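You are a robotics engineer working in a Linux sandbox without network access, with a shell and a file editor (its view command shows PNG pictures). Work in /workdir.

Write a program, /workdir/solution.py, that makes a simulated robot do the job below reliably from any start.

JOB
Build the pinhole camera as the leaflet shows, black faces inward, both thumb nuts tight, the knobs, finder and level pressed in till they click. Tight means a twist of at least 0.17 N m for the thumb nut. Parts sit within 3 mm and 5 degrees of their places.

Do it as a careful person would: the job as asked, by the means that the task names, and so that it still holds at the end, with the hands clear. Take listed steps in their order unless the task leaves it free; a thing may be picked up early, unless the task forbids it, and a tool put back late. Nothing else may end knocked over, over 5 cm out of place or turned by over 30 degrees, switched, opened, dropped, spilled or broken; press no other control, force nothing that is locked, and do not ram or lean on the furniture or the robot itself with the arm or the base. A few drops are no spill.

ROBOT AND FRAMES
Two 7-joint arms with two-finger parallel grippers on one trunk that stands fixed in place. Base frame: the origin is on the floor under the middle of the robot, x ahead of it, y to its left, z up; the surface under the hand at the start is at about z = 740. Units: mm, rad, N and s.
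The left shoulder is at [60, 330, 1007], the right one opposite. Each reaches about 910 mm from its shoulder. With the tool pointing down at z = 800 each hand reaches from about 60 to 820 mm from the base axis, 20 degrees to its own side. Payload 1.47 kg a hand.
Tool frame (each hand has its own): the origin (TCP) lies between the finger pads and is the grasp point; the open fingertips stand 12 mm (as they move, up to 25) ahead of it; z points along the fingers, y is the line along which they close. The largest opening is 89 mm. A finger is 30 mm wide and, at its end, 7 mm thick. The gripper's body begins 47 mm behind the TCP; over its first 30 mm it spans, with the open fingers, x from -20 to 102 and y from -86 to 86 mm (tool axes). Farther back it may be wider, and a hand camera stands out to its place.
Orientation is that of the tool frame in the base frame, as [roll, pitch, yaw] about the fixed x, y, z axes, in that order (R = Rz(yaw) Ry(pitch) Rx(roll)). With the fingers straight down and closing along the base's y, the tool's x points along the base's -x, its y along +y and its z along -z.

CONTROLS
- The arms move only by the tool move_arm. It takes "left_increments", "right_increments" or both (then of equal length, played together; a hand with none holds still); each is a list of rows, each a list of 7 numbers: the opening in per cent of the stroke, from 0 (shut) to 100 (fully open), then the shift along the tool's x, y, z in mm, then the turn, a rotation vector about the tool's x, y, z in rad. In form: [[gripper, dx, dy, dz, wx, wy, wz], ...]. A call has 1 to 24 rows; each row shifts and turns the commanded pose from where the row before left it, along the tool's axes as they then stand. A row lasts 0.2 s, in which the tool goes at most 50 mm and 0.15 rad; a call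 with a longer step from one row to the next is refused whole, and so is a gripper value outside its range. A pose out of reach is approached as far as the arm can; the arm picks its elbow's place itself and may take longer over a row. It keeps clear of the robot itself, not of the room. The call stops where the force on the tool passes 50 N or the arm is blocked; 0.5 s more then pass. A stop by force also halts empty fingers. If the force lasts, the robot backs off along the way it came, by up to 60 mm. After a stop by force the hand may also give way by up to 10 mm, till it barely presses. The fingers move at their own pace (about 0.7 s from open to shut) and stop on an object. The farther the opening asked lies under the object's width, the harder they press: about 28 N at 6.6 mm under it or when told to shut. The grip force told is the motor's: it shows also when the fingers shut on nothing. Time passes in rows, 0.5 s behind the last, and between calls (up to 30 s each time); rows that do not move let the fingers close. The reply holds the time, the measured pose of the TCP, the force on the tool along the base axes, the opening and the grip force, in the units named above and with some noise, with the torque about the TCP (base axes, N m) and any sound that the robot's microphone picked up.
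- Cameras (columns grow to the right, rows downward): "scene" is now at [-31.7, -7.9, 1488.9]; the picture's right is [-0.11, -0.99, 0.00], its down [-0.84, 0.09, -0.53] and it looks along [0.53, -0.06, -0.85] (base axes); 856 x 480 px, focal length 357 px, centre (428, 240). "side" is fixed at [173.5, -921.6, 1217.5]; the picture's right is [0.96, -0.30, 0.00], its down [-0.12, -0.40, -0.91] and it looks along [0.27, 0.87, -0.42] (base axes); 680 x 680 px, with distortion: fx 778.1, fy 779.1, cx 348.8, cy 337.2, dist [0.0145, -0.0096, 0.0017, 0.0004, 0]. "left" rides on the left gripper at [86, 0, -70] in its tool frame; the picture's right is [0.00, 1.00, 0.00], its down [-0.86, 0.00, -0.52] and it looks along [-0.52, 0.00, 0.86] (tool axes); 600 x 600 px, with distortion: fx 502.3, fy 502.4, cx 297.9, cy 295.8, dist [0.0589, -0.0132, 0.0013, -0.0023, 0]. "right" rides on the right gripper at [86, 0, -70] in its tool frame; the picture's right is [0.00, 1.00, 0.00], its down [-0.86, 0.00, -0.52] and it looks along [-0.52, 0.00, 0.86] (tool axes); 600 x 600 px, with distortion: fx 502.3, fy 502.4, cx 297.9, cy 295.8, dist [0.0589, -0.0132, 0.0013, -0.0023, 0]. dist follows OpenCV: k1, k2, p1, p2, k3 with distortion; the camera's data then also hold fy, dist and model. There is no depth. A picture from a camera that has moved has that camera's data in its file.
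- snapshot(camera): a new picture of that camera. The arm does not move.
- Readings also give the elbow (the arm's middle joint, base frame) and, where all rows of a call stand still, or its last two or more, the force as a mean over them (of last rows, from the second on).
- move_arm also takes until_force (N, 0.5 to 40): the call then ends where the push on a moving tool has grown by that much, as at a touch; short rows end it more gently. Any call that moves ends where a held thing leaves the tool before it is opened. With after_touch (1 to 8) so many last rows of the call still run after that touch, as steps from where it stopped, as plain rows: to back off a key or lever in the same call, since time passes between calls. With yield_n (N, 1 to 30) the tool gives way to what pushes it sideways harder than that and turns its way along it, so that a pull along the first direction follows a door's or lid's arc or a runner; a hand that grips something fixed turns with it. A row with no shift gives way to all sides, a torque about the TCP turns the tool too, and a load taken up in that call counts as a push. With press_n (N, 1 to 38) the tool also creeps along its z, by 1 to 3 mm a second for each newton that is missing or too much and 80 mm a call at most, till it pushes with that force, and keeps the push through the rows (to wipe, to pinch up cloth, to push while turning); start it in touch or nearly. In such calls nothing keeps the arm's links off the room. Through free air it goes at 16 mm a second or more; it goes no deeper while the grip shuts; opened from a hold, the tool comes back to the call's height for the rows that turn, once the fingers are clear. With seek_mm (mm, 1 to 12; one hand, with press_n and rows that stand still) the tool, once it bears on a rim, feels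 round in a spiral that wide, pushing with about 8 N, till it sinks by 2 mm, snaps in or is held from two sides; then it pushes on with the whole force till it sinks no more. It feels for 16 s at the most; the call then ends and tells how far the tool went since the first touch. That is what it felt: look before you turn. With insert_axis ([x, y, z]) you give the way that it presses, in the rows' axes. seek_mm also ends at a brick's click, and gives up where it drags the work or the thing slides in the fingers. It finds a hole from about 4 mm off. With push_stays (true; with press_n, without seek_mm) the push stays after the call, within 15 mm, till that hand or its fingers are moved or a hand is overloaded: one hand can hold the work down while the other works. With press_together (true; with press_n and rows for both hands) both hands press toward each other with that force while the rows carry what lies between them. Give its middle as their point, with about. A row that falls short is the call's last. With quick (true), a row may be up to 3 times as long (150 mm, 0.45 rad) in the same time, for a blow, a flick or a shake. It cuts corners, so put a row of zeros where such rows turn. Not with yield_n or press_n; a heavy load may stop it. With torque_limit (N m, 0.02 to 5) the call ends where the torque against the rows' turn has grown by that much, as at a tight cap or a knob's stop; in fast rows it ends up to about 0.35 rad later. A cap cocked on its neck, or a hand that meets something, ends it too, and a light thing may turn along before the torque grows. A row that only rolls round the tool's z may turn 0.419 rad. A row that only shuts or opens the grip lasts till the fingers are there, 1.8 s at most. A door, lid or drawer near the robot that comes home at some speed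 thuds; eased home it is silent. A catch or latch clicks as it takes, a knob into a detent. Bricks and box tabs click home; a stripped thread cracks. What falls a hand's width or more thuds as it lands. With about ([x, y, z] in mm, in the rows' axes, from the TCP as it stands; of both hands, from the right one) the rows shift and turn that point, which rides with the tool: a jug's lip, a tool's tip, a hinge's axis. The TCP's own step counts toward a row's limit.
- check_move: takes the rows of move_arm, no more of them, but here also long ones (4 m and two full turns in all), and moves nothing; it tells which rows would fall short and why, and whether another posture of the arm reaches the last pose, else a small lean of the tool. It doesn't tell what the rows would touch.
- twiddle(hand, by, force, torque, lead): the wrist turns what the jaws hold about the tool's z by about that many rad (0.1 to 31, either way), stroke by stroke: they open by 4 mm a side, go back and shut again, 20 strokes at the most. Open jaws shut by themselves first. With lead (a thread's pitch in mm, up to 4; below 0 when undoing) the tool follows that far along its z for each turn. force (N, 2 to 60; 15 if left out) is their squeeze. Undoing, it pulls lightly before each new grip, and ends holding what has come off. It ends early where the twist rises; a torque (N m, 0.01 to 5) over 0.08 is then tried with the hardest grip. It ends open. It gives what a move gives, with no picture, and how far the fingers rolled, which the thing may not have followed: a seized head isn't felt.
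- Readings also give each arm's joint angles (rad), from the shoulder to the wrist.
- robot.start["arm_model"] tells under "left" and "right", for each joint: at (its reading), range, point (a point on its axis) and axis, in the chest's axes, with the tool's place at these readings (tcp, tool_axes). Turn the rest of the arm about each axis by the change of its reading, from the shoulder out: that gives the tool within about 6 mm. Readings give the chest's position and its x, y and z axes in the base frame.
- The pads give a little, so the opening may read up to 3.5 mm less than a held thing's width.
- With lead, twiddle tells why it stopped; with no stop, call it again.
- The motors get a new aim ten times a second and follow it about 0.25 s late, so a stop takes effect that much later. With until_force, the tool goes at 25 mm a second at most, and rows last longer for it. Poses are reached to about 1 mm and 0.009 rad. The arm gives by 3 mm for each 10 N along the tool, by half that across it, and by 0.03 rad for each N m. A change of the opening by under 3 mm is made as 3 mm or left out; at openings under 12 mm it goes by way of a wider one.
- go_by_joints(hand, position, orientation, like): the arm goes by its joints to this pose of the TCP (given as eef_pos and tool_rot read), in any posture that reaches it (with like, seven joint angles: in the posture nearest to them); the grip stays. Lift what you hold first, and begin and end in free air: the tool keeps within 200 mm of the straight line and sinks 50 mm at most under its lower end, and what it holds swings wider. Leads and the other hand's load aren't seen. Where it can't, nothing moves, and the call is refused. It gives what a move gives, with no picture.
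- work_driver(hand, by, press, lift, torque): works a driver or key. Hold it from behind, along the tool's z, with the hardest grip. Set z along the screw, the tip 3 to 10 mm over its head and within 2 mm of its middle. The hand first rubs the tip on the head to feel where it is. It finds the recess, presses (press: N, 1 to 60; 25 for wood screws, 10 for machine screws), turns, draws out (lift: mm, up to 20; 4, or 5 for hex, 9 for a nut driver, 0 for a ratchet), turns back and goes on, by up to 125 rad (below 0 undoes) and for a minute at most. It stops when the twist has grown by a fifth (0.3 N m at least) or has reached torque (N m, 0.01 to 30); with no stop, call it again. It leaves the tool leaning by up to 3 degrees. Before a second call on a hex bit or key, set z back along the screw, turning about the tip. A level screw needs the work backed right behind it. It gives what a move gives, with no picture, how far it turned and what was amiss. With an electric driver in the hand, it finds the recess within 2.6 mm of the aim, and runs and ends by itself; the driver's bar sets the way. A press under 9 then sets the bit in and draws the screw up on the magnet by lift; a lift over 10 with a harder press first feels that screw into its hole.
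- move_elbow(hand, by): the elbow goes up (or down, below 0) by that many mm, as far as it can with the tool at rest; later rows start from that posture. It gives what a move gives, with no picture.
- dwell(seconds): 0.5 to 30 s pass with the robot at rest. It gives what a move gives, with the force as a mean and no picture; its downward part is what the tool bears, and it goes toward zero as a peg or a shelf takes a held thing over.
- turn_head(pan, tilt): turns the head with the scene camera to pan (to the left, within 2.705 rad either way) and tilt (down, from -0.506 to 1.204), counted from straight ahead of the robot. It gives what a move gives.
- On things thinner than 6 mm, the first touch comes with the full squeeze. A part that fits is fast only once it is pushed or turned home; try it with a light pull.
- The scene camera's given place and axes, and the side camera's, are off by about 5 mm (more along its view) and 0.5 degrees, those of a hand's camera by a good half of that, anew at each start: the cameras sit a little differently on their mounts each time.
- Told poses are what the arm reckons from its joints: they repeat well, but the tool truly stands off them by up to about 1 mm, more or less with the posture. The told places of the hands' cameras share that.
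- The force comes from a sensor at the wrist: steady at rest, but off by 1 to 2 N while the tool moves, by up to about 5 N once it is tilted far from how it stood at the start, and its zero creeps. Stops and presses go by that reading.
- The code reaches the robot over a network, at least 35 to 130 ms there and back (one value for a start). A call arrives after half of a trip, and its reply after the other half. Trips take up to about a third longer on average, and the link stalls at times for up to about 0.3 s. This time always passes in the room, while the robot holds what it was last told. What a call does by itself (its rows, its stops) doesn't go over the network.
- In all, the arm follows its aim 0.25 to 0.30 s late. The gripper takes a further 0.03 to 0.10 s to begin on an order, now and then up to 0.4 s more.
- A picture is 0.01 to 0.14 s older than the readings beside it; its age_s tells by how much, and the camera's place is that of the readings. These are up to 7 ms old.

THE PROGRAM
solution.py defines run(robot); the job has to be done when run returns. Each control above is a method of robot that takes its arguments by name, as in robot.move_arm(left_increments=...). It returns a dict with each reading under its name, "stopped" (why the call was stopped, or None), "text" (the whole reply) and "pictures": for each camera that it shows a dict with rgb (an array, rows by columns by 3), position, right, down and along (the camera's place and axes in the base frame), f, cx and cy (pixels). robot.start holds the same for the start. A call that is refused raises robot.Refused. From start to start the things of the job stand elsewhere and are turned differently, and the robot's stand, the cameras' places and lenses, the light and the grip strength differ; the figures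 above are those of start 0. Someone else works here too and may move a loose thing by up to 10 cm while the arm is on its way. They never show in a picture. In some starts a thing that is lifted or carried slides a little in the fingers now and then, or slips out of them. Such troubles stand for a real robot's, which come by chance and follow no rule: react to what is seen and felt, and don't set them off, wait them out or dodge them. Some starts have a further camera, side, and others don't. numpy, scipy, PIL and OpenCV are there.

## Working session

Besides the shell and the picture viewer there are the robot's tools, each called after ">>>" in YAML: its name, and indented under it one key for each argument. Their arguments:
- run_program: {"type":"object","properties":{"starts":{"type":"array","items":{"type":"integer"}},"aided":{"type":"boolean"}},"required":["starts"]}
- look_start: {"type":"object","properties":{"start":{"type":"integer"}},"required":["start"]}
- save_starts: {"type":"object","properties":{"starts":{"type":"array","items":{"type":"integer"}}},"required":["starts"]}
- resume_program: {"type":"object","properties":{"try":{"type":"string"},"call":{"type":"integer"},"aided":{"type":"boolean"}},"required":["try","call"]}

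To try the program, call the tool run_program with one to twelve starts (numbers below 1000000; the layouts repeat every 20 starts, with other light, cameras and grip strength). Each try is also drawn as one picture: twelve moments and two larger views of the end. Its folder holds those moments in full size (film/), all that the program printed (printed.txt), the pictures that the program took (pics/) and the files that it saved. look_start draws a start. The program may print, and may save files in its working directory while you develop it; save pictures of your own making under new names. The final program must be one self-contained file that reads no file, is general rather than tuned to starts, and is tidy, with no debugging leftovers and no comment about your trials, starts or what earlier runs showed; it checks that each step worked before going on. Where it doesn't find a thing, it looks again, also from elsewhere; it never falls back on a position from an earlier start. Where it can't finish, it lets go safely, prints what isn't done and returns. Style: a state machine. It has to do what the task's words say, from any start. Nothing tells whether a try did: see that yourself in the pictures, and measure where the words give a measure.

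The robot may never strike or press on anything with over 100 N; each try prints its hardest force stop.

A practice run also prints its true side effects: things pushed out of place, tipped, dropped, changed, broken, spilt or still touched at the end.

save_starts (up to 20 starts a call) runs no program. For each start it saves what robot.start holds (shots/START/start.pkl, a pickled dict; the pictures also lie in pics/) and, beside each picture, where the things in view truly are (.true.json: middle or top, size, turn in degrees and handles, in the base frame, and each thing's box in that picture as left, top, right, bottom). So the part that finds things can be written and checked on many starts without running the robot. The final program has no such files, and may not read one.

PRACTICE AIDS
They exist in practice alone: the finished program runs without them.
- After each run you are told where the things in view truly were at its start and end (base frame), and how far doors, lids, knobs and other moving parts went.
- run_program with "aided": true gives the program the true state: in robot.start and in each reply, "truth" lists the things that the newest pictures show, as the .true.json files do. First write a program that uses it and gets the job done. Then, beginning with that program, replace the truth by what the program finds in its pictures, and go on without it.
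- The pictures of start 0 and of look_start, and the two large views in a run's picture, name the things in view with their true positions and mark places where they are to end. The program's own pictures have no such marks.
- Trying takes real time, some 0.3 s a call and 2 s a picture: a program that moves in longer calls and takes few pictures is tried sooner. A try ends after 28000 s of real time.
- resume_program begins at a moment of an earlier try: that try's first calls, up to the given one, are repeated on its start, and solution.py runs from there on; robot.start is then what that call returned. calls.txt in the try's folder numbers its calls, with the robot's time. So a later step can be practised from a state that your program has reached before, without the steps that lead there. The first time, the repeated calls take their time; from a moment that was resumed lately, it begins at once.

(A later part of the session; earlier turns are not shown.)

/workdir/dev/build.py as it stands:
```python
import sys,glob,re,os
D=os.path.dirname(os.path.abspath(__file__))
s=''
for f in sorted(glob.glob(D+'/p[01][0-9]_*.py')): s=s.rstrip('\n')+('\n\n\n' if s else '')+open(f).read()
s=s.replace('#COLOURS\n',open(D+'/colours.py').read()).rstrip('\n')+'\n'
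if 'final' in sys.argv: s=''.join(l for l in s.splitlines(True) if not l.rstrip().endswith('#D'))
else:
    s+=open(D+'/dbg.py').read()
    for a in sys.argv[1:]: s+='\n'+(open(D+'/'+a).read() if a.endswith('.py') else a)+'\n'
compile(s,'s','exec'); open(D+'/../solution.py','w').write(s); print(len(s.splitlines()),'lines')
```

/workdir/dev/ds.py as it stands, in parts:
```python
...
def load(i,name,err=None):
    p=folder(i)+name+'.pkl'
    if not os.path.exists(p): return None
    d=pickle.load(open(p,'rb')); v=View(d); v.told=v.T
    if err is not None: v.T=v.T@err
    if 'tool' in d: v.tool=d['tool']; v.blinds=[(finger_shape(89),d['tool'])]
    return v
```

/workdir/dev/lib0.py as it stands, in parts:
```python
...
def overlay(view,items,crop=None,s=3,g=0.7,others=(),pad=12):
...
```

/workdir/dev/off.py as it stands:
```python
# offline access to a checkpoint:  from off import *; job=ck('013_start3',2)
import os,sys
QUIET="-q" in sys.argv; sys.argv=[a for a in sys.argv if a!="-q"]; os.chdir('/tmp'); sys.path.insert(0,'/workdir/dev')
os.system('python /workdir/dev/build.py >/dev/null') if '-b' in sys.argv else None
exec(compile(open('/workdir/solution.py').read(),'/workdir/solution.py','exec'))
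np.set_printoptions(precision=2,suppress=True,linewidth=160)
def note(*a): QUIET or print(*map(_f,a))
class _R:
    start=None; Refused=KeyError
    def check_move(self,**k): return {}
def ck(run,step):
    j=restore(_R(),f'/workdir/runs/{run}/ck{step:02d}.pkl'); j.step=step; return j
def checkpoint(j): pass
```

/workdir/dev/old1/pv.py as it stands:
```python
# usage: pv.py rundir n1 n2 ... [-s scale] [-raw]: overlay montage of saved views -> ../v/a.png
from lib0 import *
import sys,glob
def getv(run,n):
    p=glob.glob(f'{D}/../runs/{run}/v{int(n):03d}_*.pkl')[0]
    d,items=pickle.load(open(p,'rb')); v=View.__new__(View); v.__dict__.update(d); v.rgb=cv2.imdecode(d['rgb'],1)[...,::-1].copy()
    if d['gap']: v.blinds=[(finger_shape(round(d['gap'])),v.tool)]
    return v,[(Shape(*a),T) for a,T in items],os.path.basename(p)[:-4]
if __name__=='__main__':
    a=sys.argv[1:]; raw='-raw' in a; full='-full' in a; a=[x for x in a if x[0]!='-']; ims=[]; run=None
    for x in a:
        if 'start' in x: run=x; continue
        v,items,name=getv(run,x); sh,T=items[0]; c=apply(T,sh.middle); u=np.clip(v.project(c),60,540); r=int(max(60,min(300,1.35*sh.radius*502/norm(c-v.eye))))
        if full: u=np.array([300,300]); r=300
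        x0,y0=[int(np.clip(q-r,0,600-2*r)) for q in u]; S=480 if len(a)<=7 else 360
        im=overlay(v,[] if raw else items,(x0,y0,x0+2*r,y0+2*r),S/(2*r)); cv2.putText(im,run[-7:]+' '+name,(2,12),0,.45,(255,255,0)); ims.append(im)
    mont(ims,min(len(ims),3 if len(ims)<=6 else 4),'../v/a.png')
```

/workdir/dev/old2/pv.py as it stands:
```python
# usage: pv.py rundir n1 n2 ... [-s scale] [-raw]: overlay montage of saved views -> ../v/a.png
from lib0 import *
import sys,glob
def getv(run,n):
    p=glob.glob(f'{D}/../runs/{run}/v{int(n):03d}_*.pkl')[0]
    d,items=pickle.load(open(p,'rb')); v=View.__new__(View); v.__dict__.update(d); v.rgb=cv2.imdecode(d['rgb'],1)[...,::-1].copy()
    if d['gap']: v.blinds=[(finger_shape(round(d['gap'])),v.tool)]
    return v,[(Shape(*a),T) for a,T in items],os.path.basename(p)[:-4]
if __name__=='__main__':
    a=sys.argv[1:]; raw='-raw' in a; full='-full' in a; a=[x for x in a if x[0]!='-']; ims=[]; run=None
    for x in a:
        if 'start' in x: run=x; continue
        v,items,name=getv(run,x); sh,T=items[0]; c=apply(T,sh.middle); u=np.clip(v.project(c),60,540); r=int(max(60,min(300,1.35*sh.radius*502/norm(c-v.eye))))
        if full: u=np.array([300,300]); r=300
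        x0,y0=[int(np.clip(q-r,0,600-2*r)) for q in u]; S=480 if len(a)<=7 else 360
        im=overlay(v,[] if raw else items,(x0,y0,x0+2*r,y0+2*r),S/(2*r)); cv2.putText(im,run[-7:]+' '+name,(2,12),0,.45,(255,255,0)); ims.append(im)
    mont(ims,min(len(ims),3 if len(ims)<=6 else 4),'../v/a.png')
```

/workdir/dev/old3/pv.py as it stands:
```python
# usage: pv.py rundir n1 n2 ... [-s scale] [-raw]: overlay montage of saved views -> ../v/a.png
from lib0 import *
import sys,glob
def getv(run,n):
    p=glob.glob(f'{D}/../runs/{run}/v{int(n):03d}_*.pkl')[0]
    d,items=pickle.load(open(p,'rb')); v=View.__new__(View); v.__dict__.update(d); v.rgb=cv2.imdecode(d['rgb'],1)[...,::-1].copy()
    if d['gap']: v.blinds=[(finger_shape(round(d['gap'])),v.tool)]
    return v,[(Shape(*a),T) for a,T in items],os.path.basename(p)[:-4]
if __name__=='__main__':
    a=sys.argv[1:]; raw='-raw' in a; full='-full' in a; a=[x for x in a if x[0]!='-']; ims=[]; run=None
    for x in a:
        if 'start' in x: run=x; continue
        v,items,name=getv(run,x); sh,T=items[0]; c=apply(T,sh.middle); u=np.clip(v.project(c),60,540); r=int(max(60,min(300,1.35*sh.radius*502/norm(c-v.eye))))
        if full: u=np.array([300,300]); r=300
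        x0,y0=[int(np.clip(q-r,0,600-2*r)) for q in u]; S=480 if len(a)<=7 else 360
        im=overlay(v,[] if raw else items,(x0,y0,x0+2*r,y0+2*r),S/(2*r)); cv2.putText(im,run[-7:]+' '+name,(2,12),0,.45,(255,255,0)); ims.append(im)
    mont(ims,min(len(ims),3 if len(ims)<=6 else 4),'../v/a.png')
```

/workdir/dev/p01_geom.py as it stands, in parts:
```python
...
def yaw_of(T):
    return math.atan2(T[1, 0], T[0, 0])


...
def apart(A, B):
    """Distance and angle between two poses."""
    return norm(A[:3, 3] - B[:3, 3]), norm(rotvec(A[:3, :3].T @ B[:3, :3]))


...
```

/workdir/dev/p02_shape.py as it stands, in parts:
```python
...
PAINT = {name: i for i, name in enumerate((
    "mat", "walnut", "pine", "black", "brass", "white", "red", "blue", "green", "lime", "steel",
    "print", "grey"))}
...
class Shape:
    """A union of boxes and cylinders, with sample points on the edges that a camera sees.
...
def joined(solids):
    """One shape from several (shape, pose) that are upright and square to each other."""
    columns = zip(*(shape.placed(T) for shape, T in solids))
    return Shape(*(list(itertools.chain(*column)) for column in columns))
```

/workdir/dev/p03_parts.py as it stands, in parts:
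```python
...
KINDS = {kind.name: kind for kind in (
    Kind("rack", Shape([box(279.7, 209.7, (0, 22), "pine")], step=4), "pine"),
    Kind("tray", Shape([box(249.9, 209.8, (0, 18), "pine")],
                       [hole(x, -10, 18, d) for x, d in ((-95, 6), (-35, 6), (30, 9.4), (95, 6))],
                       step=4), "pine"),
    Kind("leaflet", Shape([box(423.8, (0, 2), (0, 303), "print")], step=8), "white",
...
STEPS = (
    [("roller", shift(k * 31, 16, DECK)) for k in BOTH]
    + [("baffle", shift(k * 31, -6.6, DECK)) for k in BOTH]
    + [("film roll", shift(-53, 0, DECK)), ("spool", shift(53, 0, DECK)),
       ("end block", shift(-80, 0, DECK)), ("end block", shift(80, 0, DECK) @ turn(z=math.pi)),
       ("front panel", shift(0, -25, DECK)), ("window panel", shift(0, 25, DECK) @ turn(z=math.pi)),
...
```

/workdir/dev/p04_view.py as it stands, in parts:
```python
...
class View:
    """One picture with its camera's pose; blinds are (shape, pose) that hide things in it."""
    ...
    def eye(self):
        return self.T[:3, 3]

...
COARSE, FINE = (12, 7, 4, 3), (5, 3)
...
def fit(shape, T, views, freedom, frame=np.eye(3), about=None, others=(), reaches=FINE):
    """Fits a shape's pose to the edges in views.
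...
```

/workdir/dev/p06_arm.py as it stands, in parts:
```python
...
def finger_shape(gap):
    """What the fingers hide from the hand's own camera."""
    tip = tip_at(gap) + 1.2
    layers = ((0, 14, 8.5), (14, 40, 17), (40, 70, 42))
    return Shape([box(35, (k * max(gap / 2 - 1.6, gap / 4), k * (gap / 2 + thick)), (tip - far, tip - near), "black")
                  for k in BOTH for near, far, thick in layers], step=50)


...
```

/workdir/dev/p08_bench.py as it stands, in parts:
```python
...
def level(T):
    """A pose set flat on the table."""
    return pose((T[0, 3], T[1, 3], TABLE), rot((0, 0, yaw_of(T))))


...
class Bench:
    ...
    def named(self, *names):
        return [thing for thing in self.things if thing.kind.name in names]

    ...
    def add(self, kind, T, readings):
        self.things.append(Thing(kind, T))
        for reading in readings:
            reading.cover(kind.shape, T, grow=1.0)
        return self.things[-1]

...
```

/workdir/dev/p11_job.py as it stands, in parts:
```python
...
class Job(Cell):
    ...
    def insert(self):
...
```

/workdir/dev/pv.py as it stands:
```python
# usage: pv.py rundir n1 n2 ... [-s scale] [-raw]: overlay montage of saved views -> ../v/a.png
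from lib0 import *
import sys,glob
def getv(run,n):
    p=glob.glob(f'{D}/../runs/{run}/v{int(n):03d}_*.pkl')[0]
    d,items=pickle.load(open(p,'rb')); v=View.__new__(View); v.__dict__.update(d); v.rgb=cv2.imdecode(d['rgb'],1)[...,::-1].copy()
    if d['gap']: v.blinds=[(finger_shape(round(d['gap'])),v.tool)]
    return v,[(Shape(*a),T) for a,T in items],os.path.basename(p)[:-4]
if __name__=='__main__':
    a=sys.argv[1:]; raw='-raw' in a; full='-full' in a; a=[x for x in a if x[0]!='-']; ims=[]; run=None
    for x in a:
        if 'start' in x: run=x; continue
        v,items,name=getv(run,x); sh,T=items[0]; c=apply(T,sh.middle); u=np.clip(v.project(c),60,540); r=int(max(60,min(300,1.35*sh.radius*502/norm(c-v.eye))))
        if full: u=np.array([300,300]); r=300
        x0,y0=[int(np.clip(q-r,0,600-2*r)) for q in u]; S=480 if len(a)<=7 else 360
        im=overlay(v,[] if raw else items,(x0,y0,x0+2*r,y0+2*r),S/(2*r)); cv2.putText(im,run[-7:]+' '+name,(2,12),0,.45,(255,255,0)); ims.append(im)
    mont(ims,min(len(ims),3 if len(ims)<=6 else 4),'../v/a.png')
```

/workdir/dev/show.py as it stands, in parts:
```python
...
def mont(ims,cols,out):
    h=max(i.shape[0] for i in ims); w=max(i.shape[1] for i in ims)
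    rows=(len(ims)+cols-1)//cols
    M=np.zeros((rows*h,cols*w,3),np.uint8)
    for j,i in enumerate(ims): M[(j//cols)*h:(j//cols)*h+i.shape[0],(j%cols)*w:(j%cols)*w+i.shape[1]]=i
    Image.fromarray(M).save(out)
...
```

```bash
cd /workdir/dev; sed -n 1,222p p02_shape.py
```

```text
# ---------------------------------------------------------------- solid models

PAINT = {name: i for i, name in enumerate((
    "mat", "walnut", "pine", "black", "brass", "white", "red", "blue", "green", "lime", "steel",
    "print", "grey"))}


def box(x, y, z, paint):
    """A box by its ranges; a single number is a width about zero."""
    spans = [(-v / 2, v / 2) if np.isscalar(v) else sorted(v) for v in (x, y, z)]
    return ("box", np.array(spans, float).T, paint)


def cyl(diameter, z, paint, at=(0.0, 0.0)):
    """A cylinder along z."""
    return ("cyl", np.array([at[0], at[1], diameter / 2, z[0], z[1]], float), paint)


def segment(a, b, step):
    a, b = np.asarray(a, float), np.asarray(b, float)
    n = max(3, int(round(norm(b - a) / step)))
    t = (np.arange(n) + 0.5) / n
    return a + t[:, None] * (b - a), np.tile(unit(b - a), (n, 1))


def circle(centre, radius, step, axis=2):
    n = max(10, int(round(2 * math.pi * radius / step)))
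    a = np.arange(n) * 2 * math.pi / n
    e = np.eye(3)
    u, v = e[(axis + 1) % 3], e[(axis + 2) % 3]
    c, s = np.cos(a)[:, None], np.sin(a)[:, None]
    return np.asarray(centre, float) + radius * (c * u + s * v), c * v - s * u


class Shape:
    """A union of boxes and cylinders, with sample points on the edges that a camera sees.

    discs are holes or spots (centre, diameter, axis, paint); the rim of one stands for a bevelled
    edge that runs right beside it, unless that is seen from behind. lines are further edges.
    """

    def __init__(self, solids, discs=(), lines=(), step=2.5):
        self.solids, self.discs, self.lines, self.step = list(solids), list(discs), list(lines), step
        self.boxes = np.array([s[1] for s in solids if s[0] == "box"]).reshape(-1, 2, 3)
        self.cyls = np.array([s[1] for s in solids if s[0] == "cyl"]).reshape(-1, 5)
        self.paints = np.array([PAINT[s[2]] for kind in ("box", "cyl")
                                for s in solids if s[0] == kind])
        self.bounds = np.array(list(self.boxes) + [
            [[x - r, y - r, z0], [x + r, y + r, z1]] for x, y, r, z0, z1 in self.cyls])
        self.lo, self.hi = self.bounds[:, 0].min(0), self.bounds[:, 1].max(0)
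        self.middle, self.radius = (self.lo + self.hi) / 2, norm(self.hi - self.lo) / 2
        edges, self.bevels = [], []
        for P, D in (self._real(*edge) for edge in self._solid_edges()):
            if len(P):
                beside = (np.abs(np.linalg.norm(P - c, axis=1) - d / 2).max() < 0.8 for c, d, _, _ in discs)
                (self.bevels if any(beside) else edges).append((P, D))
        edges += [circle(c, d / 2, step * 0.6, axis) for c, d, axis, _ in discs]
        edges += [segment(a, b, step) for a, b in lines]
        self.points = np.vstack([e[0] for e in edges])
        self.tangents = np.vstack([e[1] for e in edges])

    def _solid_edges(self):
        e = np.eye(3)
        for k, span in enumerate(self.boxes):
            for a, i, j in itertools.product(range(3), (0, 1), (0, 1)):
                b, c = (a + 1) % 3, (a + 2) % 3
                if span[1, a] - span[0, a] > 1.2:
                    corner = span[i, b] * e[b] + span[j, c] * e[c]
                    P, D = segment(corner + span[0, a] * e[a], corner + span[1, a] * e[a],
                                   self.step)
                    yield P, D, (2 * i - 1) * e[b], (2 * j - 1) * e[c], self.paints[k]
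        for k, (x, y, r, z0, z1) in enumerate(self.cyls):
            for z, way in ((z0, -UP), (z1, UP)):
                P, D = circle((x, y, z), r, self.step * 0.8)
                yield P, D, way, cross(D, UP), self.paints[len(self.boxes) + k]

    def _real(self, P, D, n1, n2, paint):
        """Drops the samples that are buried or lie on a flat seam between like colours."""
        outer, side1, side2 = (self.paint_at(P + 0.08 * d) for d in (n1 + n2, n1 - n2, n2 - n1))
        seam = (outer < 0) & ((side1 == paint) | (side2 == paint))
        buried = (side1 >= 0) & (side2 >= 0)
        return P[~seam & ~buried], D[~seam & ~buried]

    def skin(self):
        """Points spread over the surface, with their normals (scaled by area) and paints."""
        size = self.hi - self.lo
        step = math.sqrt(2 * (size @ np.roll(size, 1)) / 700)
        parts = [(P, N, np.full(len(P), paint)) for P, N, paint in self._faces(step)]
        P, N, paints = (np.concatenate(column) for column in zip(*parts))
        for centre, diameter, _, paint in self.discs:
            paints[np.linalg.norm(P - centre, axis=1) < diameter / 2] = PAINT[paint]
        keep = self.paint_at(P + 0.05 * unit(N)) < 0
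        return P[keep], N[keep], paints[keep]

    @property
    def centroid(self):
        return np.average(self.skin[0], 0, np.linalg.norm(self.skin[1], axis=1))

    def _faces(self, step):
        def cells(lo, hi):
            n = max(1, int(round((hi - lo) / step)))
            return lo + (np.arange(n) + 0.5) * (hi - lo) / n, (hi - lo) / n

        for k, span in enumerate(self.boxes):
            for a, side in itertools.product(range(3), (0, 1)):
                b, c = (a + 1) % 3, (a + 2) % 3
                (u, du), (v, dv) = cells(*span[:, b]), cells(*span[:, c])
                P = np.zeros((len(u) * len(v), 3))
                P[:, a], P[:, b], P[:, c] = span[side, a], np.repeat(u, len(v)), np.tile(v, len(u))
                if min(du, dv) > 0.5:
                    yield P, np.tile(np.eye(3)[a] * (2 * side - 1) * du * dv, (len(P), 1)), self.paints[k]
        for k, (x, y, r, z0, z1) in enumerate(self.cyls, len(self.boxes)):
            ring, along = circle((x, y, 0), r, step)
            heights, dz = cells(z0, z1)
            for z in heights:
                yield ring + z * UP, cross(along, UP) * dz * 2 * math.pi * r / len(ring), self.paints[k]
            radii, dr = cells(0, r)
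            for radius, (z, way) in itertools.product(radii, ((z0, -UP), (z1, UP))):
                P = circle((x, y, z), radius, step)[0]
                yield P, np.tile(way * dr * 2 * math.pi * radius / len(P), (len(P), 1)), self.paints[k]

    def placed(self, T):
        """The solids and discs of this shape under a pose made of quarter turns about z."""
        solids = []
        for kind, data, paint in self.solids:
            if kind == "box":
                solids.append((kind, np.sort(apply(T, data), 0), paint))
            else:
                x, y, z = apply(T, (data[0], data[1], 0))
                solids.append((kind, np.array([x, y, data[2], data[3] + z, data[4] + z]), paint))
        discs = [(apply(T, c), d, int(np.abs(T[:3, axis]).argmax()), paint)
                 for c, d, axis, paint in self.discs]
        return solids, discs, [apply(T, line) for line in self.lines]

    def lowest(self, R):
        """How far the shape reaches under its origin when turned by R."""
        down = -R[2]
        depths = [np.maximum(self.boxes[:, 0] * down, self.boxes[:, 1] * down).sum(1),
                  self.cyls[:, :2] @ down[:2] + self.cyls[:, 2] * norm(down[:2])
                  + np.maximum(self.cyls[:, 3] * down[2], self.cyls[:, 4] * down[2])]
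        return float(np.concatenate(depths).max())

    def paint_at(self, P):
        """The paint of the solid that holds each point, or -1."""
        Q = P[:, None]
        inside = [((Q > self.boxes[:, 0]) & (Q < self.boxes[:, 1])).all(2),
                  (((Q[..., :2] - self.cyls[:, :2]) ** 2).sum(2) < self.cyls[:, 2] ** 2)
                  & (Q[..., 2] > self.cyls[:, 3]) & (Q[..., 2] < self.cyls[:, 4])]
        inside = np.hstack(inside)
        return np.where(inside.any(1), self.paints[inside.argmax(1)], -1)

    def edges(self, eye):
        """Edge points and their tangents, with the cylinders' outlines as seen from eye."""
        points, tangents = [self.points], [self.tangents]
        for P, D in self.bevels:
            if (eye[2] - P[0, 2]) * (P[0, 2] - self.middle[2]) < 0:
                points.append(P)
                tangents.append(D)
        for x, y, r, z0, z1 in self.cyls:
            dx, dy = eye[0] - x, eye[1] - y
            far = math.hypot(dx, dy)
            if far > 1.5 * r and z1 - z0 > 2:
                for side in (-1, 1):
                    a = math.atan2(dy, dx) + side * math.acos(r / far)
                    px, py = x + r * math.cos(a), y + r * math.sin(a)
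                    P, D = segment((px, py, z0), (px, py, z1), self.step)
                    points.append(P)
                    tangents.append(D)
        return np.vstack(points), np.vstack(tangents)

    def cast(self, eye, rays, grow=0.0):
        """Where the rays eye + t * ray first meet the shape: t (inf for none) and paint."""
        rays = np.where(np.abs(rays) < 1e-9, 1e-9, rays).astype(np.float32)
        over = 1 / rays
        hits = []
        if len(self.boxes):
            near, far = -np.inf, np.inf
            for a in range(3):
                t0 = (self.boxes[:, 0, a] - grow - eye[a]).astype(np.float32)[:, None] * over[:, a]
                t1 = (self.boxes[:, 1, a] + grow - eye[a]).astype(np.float32)[:, None] * over[:, a]
                near = np.maximum(near, np.minimum(t0, t1))
                far = np.minimum(far, np.maximum(t0, t1))
            hits.append(np.where((near < far) & (far > 0), near, np.inf))
        if len(self.cyls):
            x, y, r, z0, z1 = (self.cyls - [eye[0], eye[1], -grow, eye[2] + grow,
                                            eye[2] - grow]).T[..., None].astype(np.float32)
            flat = rays[:, 0] ** 2 + rays[:, 1] ** 2
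            mid = (x * rays[:, 0] + y * rays[:, 1]) / flat
            left = r * r - (x * rays[:, 1] - y * rays[:, 0]) ** 2 / flat
            half = np.sqrt(np.maximum(left, 0) / flat)
            t0, t1 = z0 * over[:, 2], z1 * over[:, 2]
            near = np.maximum(mid - half, np.minimum(t0, t1))
            far = np.minimum(mid + half, np.maximum(t0, t1))
            hits.append(np.where((left > 0) & (near < far) & (far > 0), near, np.inf))
        hits = np.vstack(hits)
        first = hits.argmin(0)
        return hits[first, np.arange(len(rays))], self.paints[first]

    def distance(self, P):
        """How far each point is from the shape; below zero inside it."""
        x, y, z = P.T
        lo, hi, c = self.boxes[:, 0, :, None], self.boxes[:, 1, :, None], self.cyls[:, :, None]
        a, b, d = (np.maximum(lo[:, i] - p, p - hi[:, i]) for i, p in enumerate((x, y, z)))
        radial = np.hypot(x - c[:, 0], y - c[:, 1]) - c[:, 2]
        a, b = np.vstack([a, radial]), np.vstack([b, np.full_like(radial, -1e3)])
        d = np.vstack([d, np.maximum(c[:, 3] - z, z - c[:, 4])])
        outside = np.sqrt(np.maximum(a, 0) ** 2 + np.maximum(b, 0) ** 2 + np.maximum(d, 0) ** 2)
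        return (outside + np.minimum(np.maximum(np.maximum(a, b), d), 0)).min(0)


def gone(shape, A, B):
    """The farthest that a point of a shape moves between two poses."""
    return float(np.linalg.norm(apply(A, shape.points) - apply(B, shape.points), axis=1).max())


def joined(solids):
    """One shape from several (shape, pose) that are upright and square to each other."""
    columns = zip(*(shape.placed(T) for shape, T in solids))
    return Shape(*(list(itertools.chain(*column)) for column in columns))
```

```bash
cd /workdir/dev; mkdir -p old4; cp p*.py dbg.py old4/; export OMP_NUM_THREADS=1; cat > /tmp/s2.py <<'E'
import sys; sys.path.insert(0,'/workdir/dev')
from off import *
def gv(p):
    d,items=pickle.load(open(p,'rb')); d.pop('_tones',0)
    v=View.__new__(View); v.__dict__.update(d); v.rgb=cv2.imdecode(d['rgb'],1)[...,::-1].copy(); v.blinds=[(finger_shape(round(d['gap'])),v.tool)]
    return v,items
orig=Shape._solid_edges
def dull(self):
    for e in orig(self):
        if e[4]!=PAINT['black']: yield e
A={};B={}
for s in range(12):
    parts=[(KINDS['base'].shape,np.eye(4))]+[(KINDS[STEPS[k][0]].shape,STEPS[k][1]) for k in range(s)]
    Shape._solid_edges=orig; A[s]=joined(parts); Shape._solid_edges=dull; B[s]=joined(parts)
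Shape._solid_edges=orig
import collections; R=collections.defaultdict(list)
for run in sys.argv[1:]:
    seen=set()
    for l in open(f'/workdir/runs/{run}/log.txt'):
        if l.startswith('CHECKPOINT'): step=int(l.split()[2]); T0=None
        if l.startswith('pic') and ('sight' in l or 'verify' in l):
            tag=l.split()[1][5:]
            if (step,tag) in seen: continue
            seen.add((step,tag)); v,it=gv(f'/workdir/runs/{run}/{l.split()[1]}.pkl')
            if tag=='sight': T0=it[1][1]
            if T0 is None: continue
            o=[(KINDS[STEPS[step][0]].shape,it[0][1])]
            r=[fit(S[step],level(T0),[v],(1.2,1.2,.02,2e-4,2e-4,.012),others=o,reaches=COARSE[1:]) for S in (A,B)]
            R[step,tag].append([r[0][1],r[1][1],r[0][2],r[1][2],apart(r[0][0],r[1][0])[0]])
for k in R: a=np.array(R[k]); print(k,len(a),'min',a.min(0)[:4],'med',np.median(a,0),'max move %.2f'%a[:,4].max())
E
python /tmp/s2.py -q 024_start4{0,1,2,3,6,7} 024_start5{0,1,2}
```

```text
(0, 'sight') 9 min [ 0.68  0.58 87.21 48.87] med [  0.75   0.66 125.65  77.09   0.09] max move 0.18
(0, 'verify') 9 min [ 0.66  0.56 96.9  52.39] med [  0.74   0.66 124.48  80.51   0.1 ] max move 0.24
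(1, 'sight') 9 min [  0.71   0.61 100.01  56.1 ] med [  0.74   0.66 132.38  83.46   0.08] max move 0.23
(1, 'verify') 9 min [  0.7    0.61 107.27  59.57] med [  0.74   0.64 130.42  98.14   0.08] max move 0.17
(2, 'sight') 9 min [  0.71   0.63 153.22 100.16] med [  0.74   0.66 168.01 111.6    0.06] max move 0.09
(2, 'verify') 9 min [  0.67   0.61 148.18 107.08] med [  0.73   0.65 176.88 118.6    0.06] max move 0.15
(3, 'sight') 9 min [  0.69   0.64 138.58  87.13] med [  0.72   0.68 159.42 103.2    0.08] max move 0.15
(3, 'verify') 9 min [  0.69   0.64 149.67  89.36] med [  0.73   0.69 174.14 110.2    0.1 ] max move 0.18
(4, 'sight') 9 min [ 0.67  0.64 58.55 34.61] med [ 0.72  0.67 72.69 44.85  0.13] max move 0.25
(4, 'verify') 9 min [ 0.65  0.61 78.11 46.04] med [  0.68   0.66 118.55  71.69   0.16] max move 0.29
(5, 'sight') 9 min [ 0.6   0.59 43.24 28.13] med [ 0.71  0.67 67.96 48.74  0.23] max move 0.42
(5, 'verify') 9 min [ 0.58  0.51 56.4  24.69] med [ 0.65  0.62 78.82 57.31  0.18] max move 1.00
(6, 'sight') 9 min [ 0.63  0.61 53.76 39.79] med [ 0.74  0.7  59.01 47.14  0.14] max move 0.26
(6, 'verify') 9 min [ 0.54  0.57 53.4  41.7 ] med [ 0.61  0.66 78.86 63.28  0.15] max move 0.49
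(7, 'sight') 9 min [ 0.63  0.62 53.68 38.14] med [ 0.74  0.71 69.24 56.49  0.14] max move 0.29
(7, 'verify') 9 min [ 0.57  0.59 58.41 42.76] med [ 0.6   0.64 89.25 71.91  0.18] max move 0.30
(8, 'sight') 9 min [0. 0. 0. 0.] med [ 0.54  0.56 61.88 31.87  0.03] max move 0.53
(8, 'verify') 9 min [ 0.35  0.38 38.97 40.2 ] med [ 0.46  0.51 81.38 76.89  0.08] max move 0.18
(9, 'sight') 9 min [ 0.38  0.48 48.73 42.38] med [ 0.48  0.58 73.99 92.33  0.12] max move 0.32
(9, 'verify') 8 min [ 0.37  0.4  47.39 49.25] med [  0.41   0.53  87.81 107.26   0.09] max move 0.41
(10, 'sight') 7 min [ 0.4   0.46 61.79 59.69] med [  0.49   0.56 105.87 118.15   0.09] max move 0.39
(10, 'verify') 7 min [  0.45   0.5  109.52 112.84] med [  0.48   0.55 119.93 128.41   0.11] max move 0.41
```

```bash
cd /workdir/runs; grep -h -B9 -A3 "no way to carry" 024_start46/log.txt 024_start49/log.txt | cut -c1-200; grep -c "no route" 024_start*/log.txt; grep -h "SHORT" 024_start*/log.txt | cut -c1-250;  awk '/^CHECKPOINT.* 1 /{p=1} /^CHECKPOINT.* 2 /{p=0} p' 024_start47/log.txt | grep -v "^==" | cut -c1-120 | sed -n 4,40p
```

```text
== make_plan call 237 t 317 real 730
plan end block  right 1.74 tip [0.0 0.0 51.5] tilts 0.18 0.00 gap 82 early 0.00
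== approach call 238 t 317 real 734
approach end block moved [0.1 -0.3 0.1] 0.48 zz 1.00 merit 1.49 0.89 0.61 -1.21
pic v034_approach
== grip call 242 t 324 real 742
gap 66.00 66 [-0.2 -0.1 0.0]
== carry call 248 t 333 real 755
no route right [285.8 -44.4 934.8]
TROUBLE carry no way to carry the end block
== recover call 248 t 333 real 756
STOPPED move_arm stopped in row 13 (right hand): the force on the tool changed by as much as was asked; the commanded pose now lies on the row's line, as far along as the tool got
lowered -0.23 [-0.1 -0.3] [-0.3 -0.4 0.4]
--
== make_plan call 242 t 349 real 754
plan end block STAGE right 7.69 tip [8.5 0.0 61.5] tilts 44.89 45.00 gap 82 early 0.00
== approach call 243 t 349 real 770
approach end block moved [0.7 1.4 0.2] 0.24 zz 1.00 merit 1.38 0.87 0.51 -0.72
pic v037_approach
== grip call 247 t 359 real 778
gap 65.90 66 [0.2 0.0 0.5]
== carry call 253 t 369 real 793
no route right [402.9 -35.0 904.9]
TROUBLE carry no way to carry the end block
== recover call 253 t 369 real 793
STOPPED move_arm stopped in row 14 (right hand): the force on the tool changed by as much as was asked; the commanded pose now lies on the row's line, as far along as the tool got
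lowered 0.21 [-0.1 -0.5] [0.0 0.1 0.9]
024_start40/log.txt:0
024_start41/log.txt:0
024_start42/log.txt:0
024_start43/log.txt:0
024_start44/log.txt:0
024_start46/log.txt:9
024_start47/log.txt:0
024_start48/log.txt:0
024_start49/log.txt:1
024_start50/log.txt:0
024_start51/log.txt:0
024_start52/log.txt:0
pic v005_approach
gap 9.90 10.50 [0.0 0.0 -0.2]
STOPPED move_arm stopped in row 10 (right hand): the held thing left the tool; the commanded pose is now the measured on
SOUND heard thud
TROUBLE carry the part has slipped out of the fingers
base [-0.1 0.5 0.0] 0.02 0.78
pic v006_search
pic v007_search
pic v008_search
base [-0.2 -0.5 -0.0] -0.37 0.74
pic v009_search
seek roller [739.1 224.1 745.3] 0.00 0.84 0.66 0.36
pic v010_search
leaning 0.33 0.34 (0.69 0.01)
inspect roller NOT FOUND [-16.2 -6.8 26.7] 123.71 zz 1.00 merit 0.71 0.38 0.33 -0.58
pic v011_inspect
leaning 0.25 0.86 (13.46 0.37)
inspect roller moved [16.3 -2.4 1.3] 165.21 zz -0.36 merit 1.32 0.81 0.86 0.18
pic v012_inspect
TROUBLE make_plan no way to take the roller
leaning 0.20 0.20 (1.48 0.01)
inspect roller NOT FOUND [0.6 -1.9 -0.0] 0.07 zz -0.36 merit 0.51 0.81 0.20 0.43
pic v013_inspect
TROUBLE inspect the roller isn't where it was seen
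pic v014_search
seek roller [756.9 249.9 745.2] 0.00 0.83 0.69 0.56
pic v015_search
leaning 0.42 0.40 (4.67 0.12)
inspect roller NOT FOUND [1.3 0.7 0.0] 0.10 zz -0.00 merit 0.66 0.79 0.42 0.51
pic v016_inspect
leaning 0.41 0.42 (3.25 0.17)
inspect roller NOT FOUND [2.1 0.5 -0.0] 0.02 zz -0.00 merit 0.74 0.77 0.41 0.34
pic v017_inspect
TROUBLE inspect the roller isn't where it was seen
seek roller [952.6 328.8 745.3] 0.00 0.95 0.86 0.84
pic v018_search
leaning 0.20 0.20 (0.03 0.00)
```

```bash
cd /workdir/dev; export OMP_NUM_THREADS=1; awk '/^CHECKPOINT.* 1 /{p=1} /^CHECKPOINT.* 2 /{p=0} p' ../runs/024_start47/log.txt | grep -v "^==" | cut -c1-120 | sed -n 41,75p; python pv.py 024_start47 10 11 12 13 15 16 18 19 -full
```

```text
inspect roller NOT FOUND [-1.9 -2.0 0.0] 0.39 zz 0.00 merit 0.32 0.91 0.20 0.90
pic v019_inspect
TROUBLE inspect the roller isn't where it was seen
pic v020_search
pic v021_search
base [0.1 -0.2 -0.0] -0.03 0.76
pic v022_search
seek roller [401.2 -146.1 745.3] 0.00 1.28 0.62 0.66
pic v023_search
inspect roller moved [-0.8 6.3 -0.0] 1.06 zz 0.00 merit 1.20 0.29 0.99 -0.27
pic v024_inspect
leaning 0.40 0.38 (6.01 0.01)
inspect roller NOT FOUND [-0.5 0.2 -0.0] 1.12 zz 0.00 merit 0.23 -0.15 0.40 -0.36
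pic v025_inspect
TROUBLE inspect the roller isn't where it was seen
seek roller [454.6 -48.7 745.2] 0.00 1.47 0.77 0.70
pic v026_search
leaning 0.66 0.67 (1.70 0.01)
inspect roller moved [3.1 9.1 26.7] 131.44 zz 1.00 merit 1.53 0.86 0.66 -4.69
pic v027_inspect
leaning 0.65 0.67 (0.67 0.03)
inspect roller moved [3.1 9.0 26.8] 125.84 zz 1.00 merit 1.62 0.97 0.65 -5.66
pic v028_inspect
plan roller  right 1.50 tip [0.0 0.0 43.0] tilts 0.07 0.00 gap 26.50 early 0.00
approach roller moved [0.3 0.1 0.0] 1.01 zz 1.00 merit 1.82 0.98 0.83 -2.30
pic v029_approach
gap 10.20 10.50 [-0.1 0.0 -0.1]
load [-0.4 -0.1 -0.1] [0.0 0.3] 0.75 12.54
loose [-0.2 -0.1 -0.3] [0.1 0.3] 0.77 13.40
lead 2.00 needs 4.83
base [-0.9 0.0 -0.0] 0.37 0.75
pic v030_sight
load [-0.0 -0.0 -0.0] [-0.0 0.1] 0.83 14.80
base [0.7 0.1 -0.0] -0.02 0.73
pic v031_sight
```

View /workdir/v/a.png

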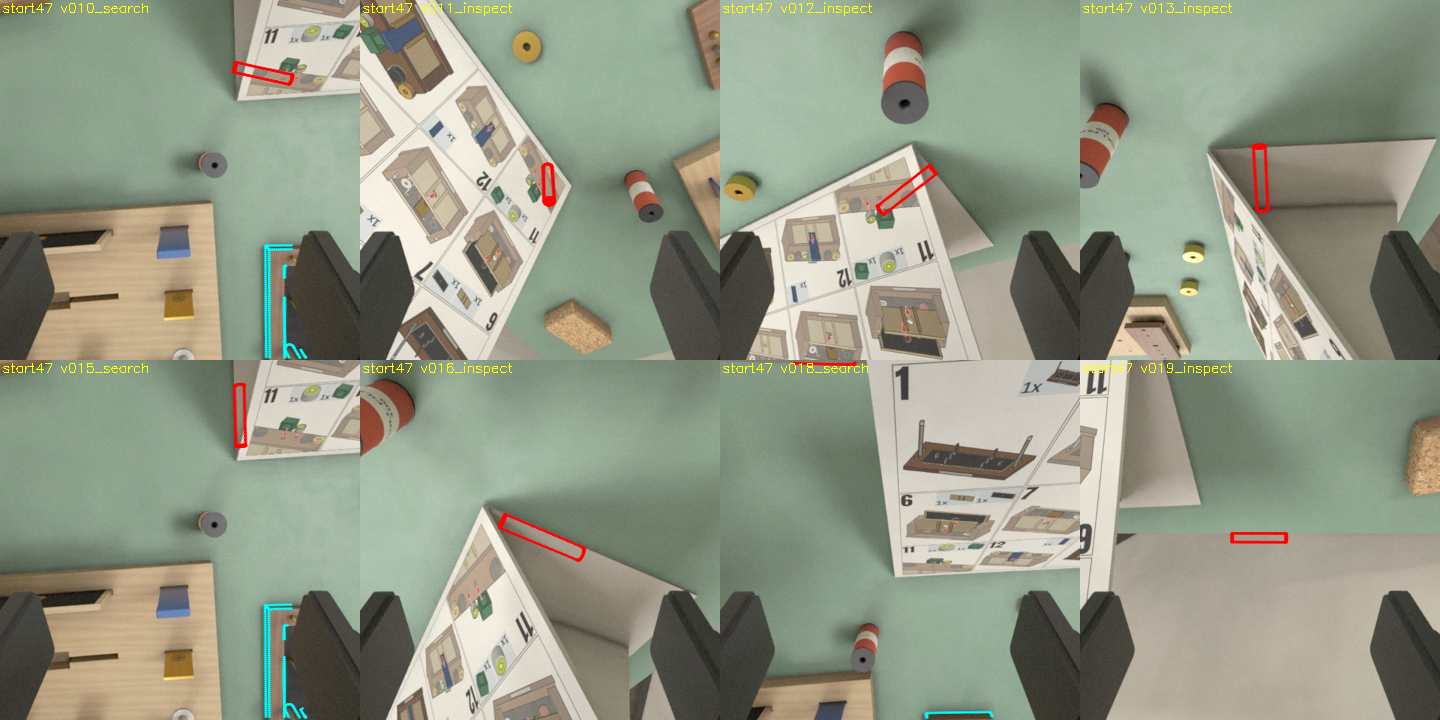

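```bash
cd /workdir/dev; export OMP_NUM_THREADS=1; ls ../shots | tr '\n' ' '; cat > /tmp/s3.py <<'E'
import sys; sys.path.insert(0,'/workdir/dev')
from off import *
import json,glob
for s in (40,41,42,43,44,46,47,48,49,50,51,52):
    j=ck(f'024_start{s}',0); L=j.bench.named('leaflet')
    f=glob.glob(f'/workdir/shots/{s%20}/pics/*scene.true.json')+glob.glob(f'/workdir/shots/{s%20+20}/pics/*scene.true.json')
    t=json.load(open(f[0])); t=t if isinstance(t,list) else t.get('things',t)
    if s==40: print([x for x in t if 'leaf' in json.dumps(x) or 'mug' in json.dumps(x)]); print([x['name'] for x in t])
    tl=[x for x in t if 'leaflet' in x['name']]
    print(s,[(l.middle,round(yaw_of(l.T)*57.3)) for l in L],[(x.get('middle'),x.get('turn')) for x in tl],'clutter',[(T[:2,3],round(sh.hi[0])) for sh,T in j.bench.clutter]); print('   ',j.bench.table.round().tolist())
E
python /tmp/s3.py -q
```

```text
0 1 10 11 12 13 14 15 16 17 18 19 2 20 21 22 23 24 25 26 27 28 29 3 30 31 32 33 34 35 36 37 38 39 4 5 6 7 8 9 []
['camera base', 'end block', 'light baffle', 'film roller', 'end block', 'light baffle', 'film roller', 'film roll', 'empty spool', 'front panel', 'window panel', 'pinhole plate', 'sliding shutter', 'top plate', 'thumb nut', 'thumb nut']
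40 [(array([757.43, -80.89, 871.69]), -92)] [] clutter [(array([766., 336.]), 37), (array([ 803.16, -563.16]), 44)]
    [[865.0, -695.0], [890.0, -473.0], [884.0, 479.0], [878.0, 495.0], [293.0, 501.0], [195.0, 494.0], [198.0, -687.0], [219.0, -699.0], [350.0, -703.0]]
41 [(array([729.43, 149.09, 871.69]), -95)] [] clutter [(array([772., 526.]), 55), (array([ 802., -360.]), 39)]
    [[874.0, 686.0], [820.0, 706.0], [223.0, 712.0], [200.0, 698.0], [194.0, -406.0], [206.0, -491.0], [790.0, -490.0], [864.0, -472.0], [878.0, -157.0], [887.0, 606.0]]
42 [(array([862.26,  87.59, 871.7 ]), -90)] [] clutter [(array([ 884., -354.]), 41), (array([878., 528.]), 60)]
    [[960.0, 682.0], [788.0, 701.0], [446.0, 704.0], [324.0, 699.0], [293.0, 677.0], [287.0, -468.0], [298.0, -501.0], [787.0, -500.0], [965.0, -488.0], [973.0, 633.0]]
43 [(array([857.37,  42.11, 871.71]), -85)] [] clutter [(array([ 916., -468.]), 40), (array([904., 424.]), 60)]
    [[958.0, -603.0], [999.0, -443.0], [1003.0, -270.0], [984.0, 591.0], [367.0, 599.0], [306.0, 582.0], [307.0, -585.0], [338.0, -599.0], [392.0, -604.0]]
44 [(array([806.31, -29.26, 871.7 ]), -91)] [] clutter [(array([826., 340.]), 26), (array([ 884.67, -516.  ]), 41), (array([860., 380.]), 60)]
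    [[968.0, -644.0], [949.0, 546.0], [255.0, 552.0], [250.0, -583.0], [275.0, -637.0], [302.0, -650.0]]
46 [(array([740.17,  15.68, 871.73]), -84)] [] clutter [(array([768., 430.]), 44), (array([766., 208.]), 26), (array([ 817.98, -464.21]), 42)]
    [[897.0, -598.0], [899.0, 463.0], [888.0, 593.0], [760.0, 604.0], [200.0, 603.0], [199.0, -597.0]]
47 [(array([800.36,  49.96, 871.7 ]), -87)] [] clutter [(array([ 888., -360.]), 39), (array([876., 552.]), 60)]
    [[968.0, -494.0], [977.0, -488.0], [985.0, -272.0], [975.0, 655.0], [958.0, 719.0], [291.0, 712.0], [267.0, 695.0], [251.0, 579.0], [251.0, -501.0]]
48 [(array([733.04,  89.13, 871.74]), -93)] [] clutter [(array([772., 472.]), 57), (array([ 750., -100.]), 38), (array([ 810., -412.]), 45)]
    [[892.0, -541.0], [895.0, 511.0], [885.0, 646.0], [225.0, 651.0], [204.0, 640.0], [199.0, -546.0]]
49 [(array([ 693.86, -124.56,  871.7 ]), 89)] [] clutter [(array([ 810., -248.]), 60), (array([821.14, 326.3 ]), 48), (array([ 867.78, -563.19]), 44)]
    [[944.0, -689.0], [963.0, -398.0], [952.0, 496.0], [657.0, 502.0], [290.0, 498.0], [252.0, 490.0], [253.0, -575.0], [266.0, -679.0], [350.0, -701.0], [770.0, -705.0]]
50 [(array([797.44,  50.99, 871.72]), -92)] [] clutter [(array([ 862., -410.]), 40), (array([854., 484.]), 60)]
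    [[937.0, -545.0], [954.0, -292.0], [944.0, 640.0], [284.0, 651.0], [258.0, 641.0], [251.0, 339.0], [258.0, -544.0]]
51 [(array([859.49,  10.71, 871.69]), -87)] [] clutter [(array([ 909.45, -408.3 ]), 46), (array([894., 492.]), 60)]
    [[991.0, -523.0], [985.0, 652.0], [346.0, 653.0], [299.0, 643.0], [302.0, -547.0], [793.0, -548.0], [952.0, -538.0]]
52 [(array([814.8 ,  79.23, 871.7 ]), -90)] [] clutter [(array([ 914.14, -464.73]), 38), (array([912., 434.]), 60)]
    [[1003.0, 599.0], [332.0, 606.0], [312.0, 599.0], [304.0, 162.0], [307.0, -585.0], [333.0, -597.0], [990.0, -601.0], [1008.0, -357.0], [1010.0, 548.0]]
```

```bash
cd /workdir/dev; export OMP_NUM_THREADS=1; cat > /tmp/s4.py <<'E'
import sys; sys.path.insert(0,'/workdir/dev')
from pv import *
ims=[]
for run,ns in (('024_start47',(10,11,13,18,19)),):
    d=pickle.load(open(f'/workdir/runs/{run}/ck00.pkl','rb'))
    T=[T for n,T,s in d['things'] if n=='leaflet'][0]
    for n in ns:
        v,items,name=getv(run,n); im=overlay(v,[(KINDS['leaflet'].shape,T)],(0,0,600,600),.8); ims.append(im)
im=cv2.imread('/workdir/shots/27/pics/000_scene.png')[...,::-1]; ims.append(cv2.resize(im[:,188:668],(480,480)))
mont(ims,3,'/workdir/v/a.png')
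E
python /tmp/s4.py; ls ../shots/27/pics ../shots/0/pics
```

```text
../shots/0/pics:
000_left.json
000_left.png
000_left.true.json
000_right.json
000_right.png
000_right.true.json
000_scene.json
000_scene.png
000_scene.true.json
000_side.json
000_side.png
000_side.true.json

../shots/27/pics:
000_left.json
000_left.png
000_left.true.json
000_right.json
000_right.png
000_right.true.json
000_scene.json
000_scene.png
000_scene.true.json
000_side.json
000_side.png
000_side.true.json
```

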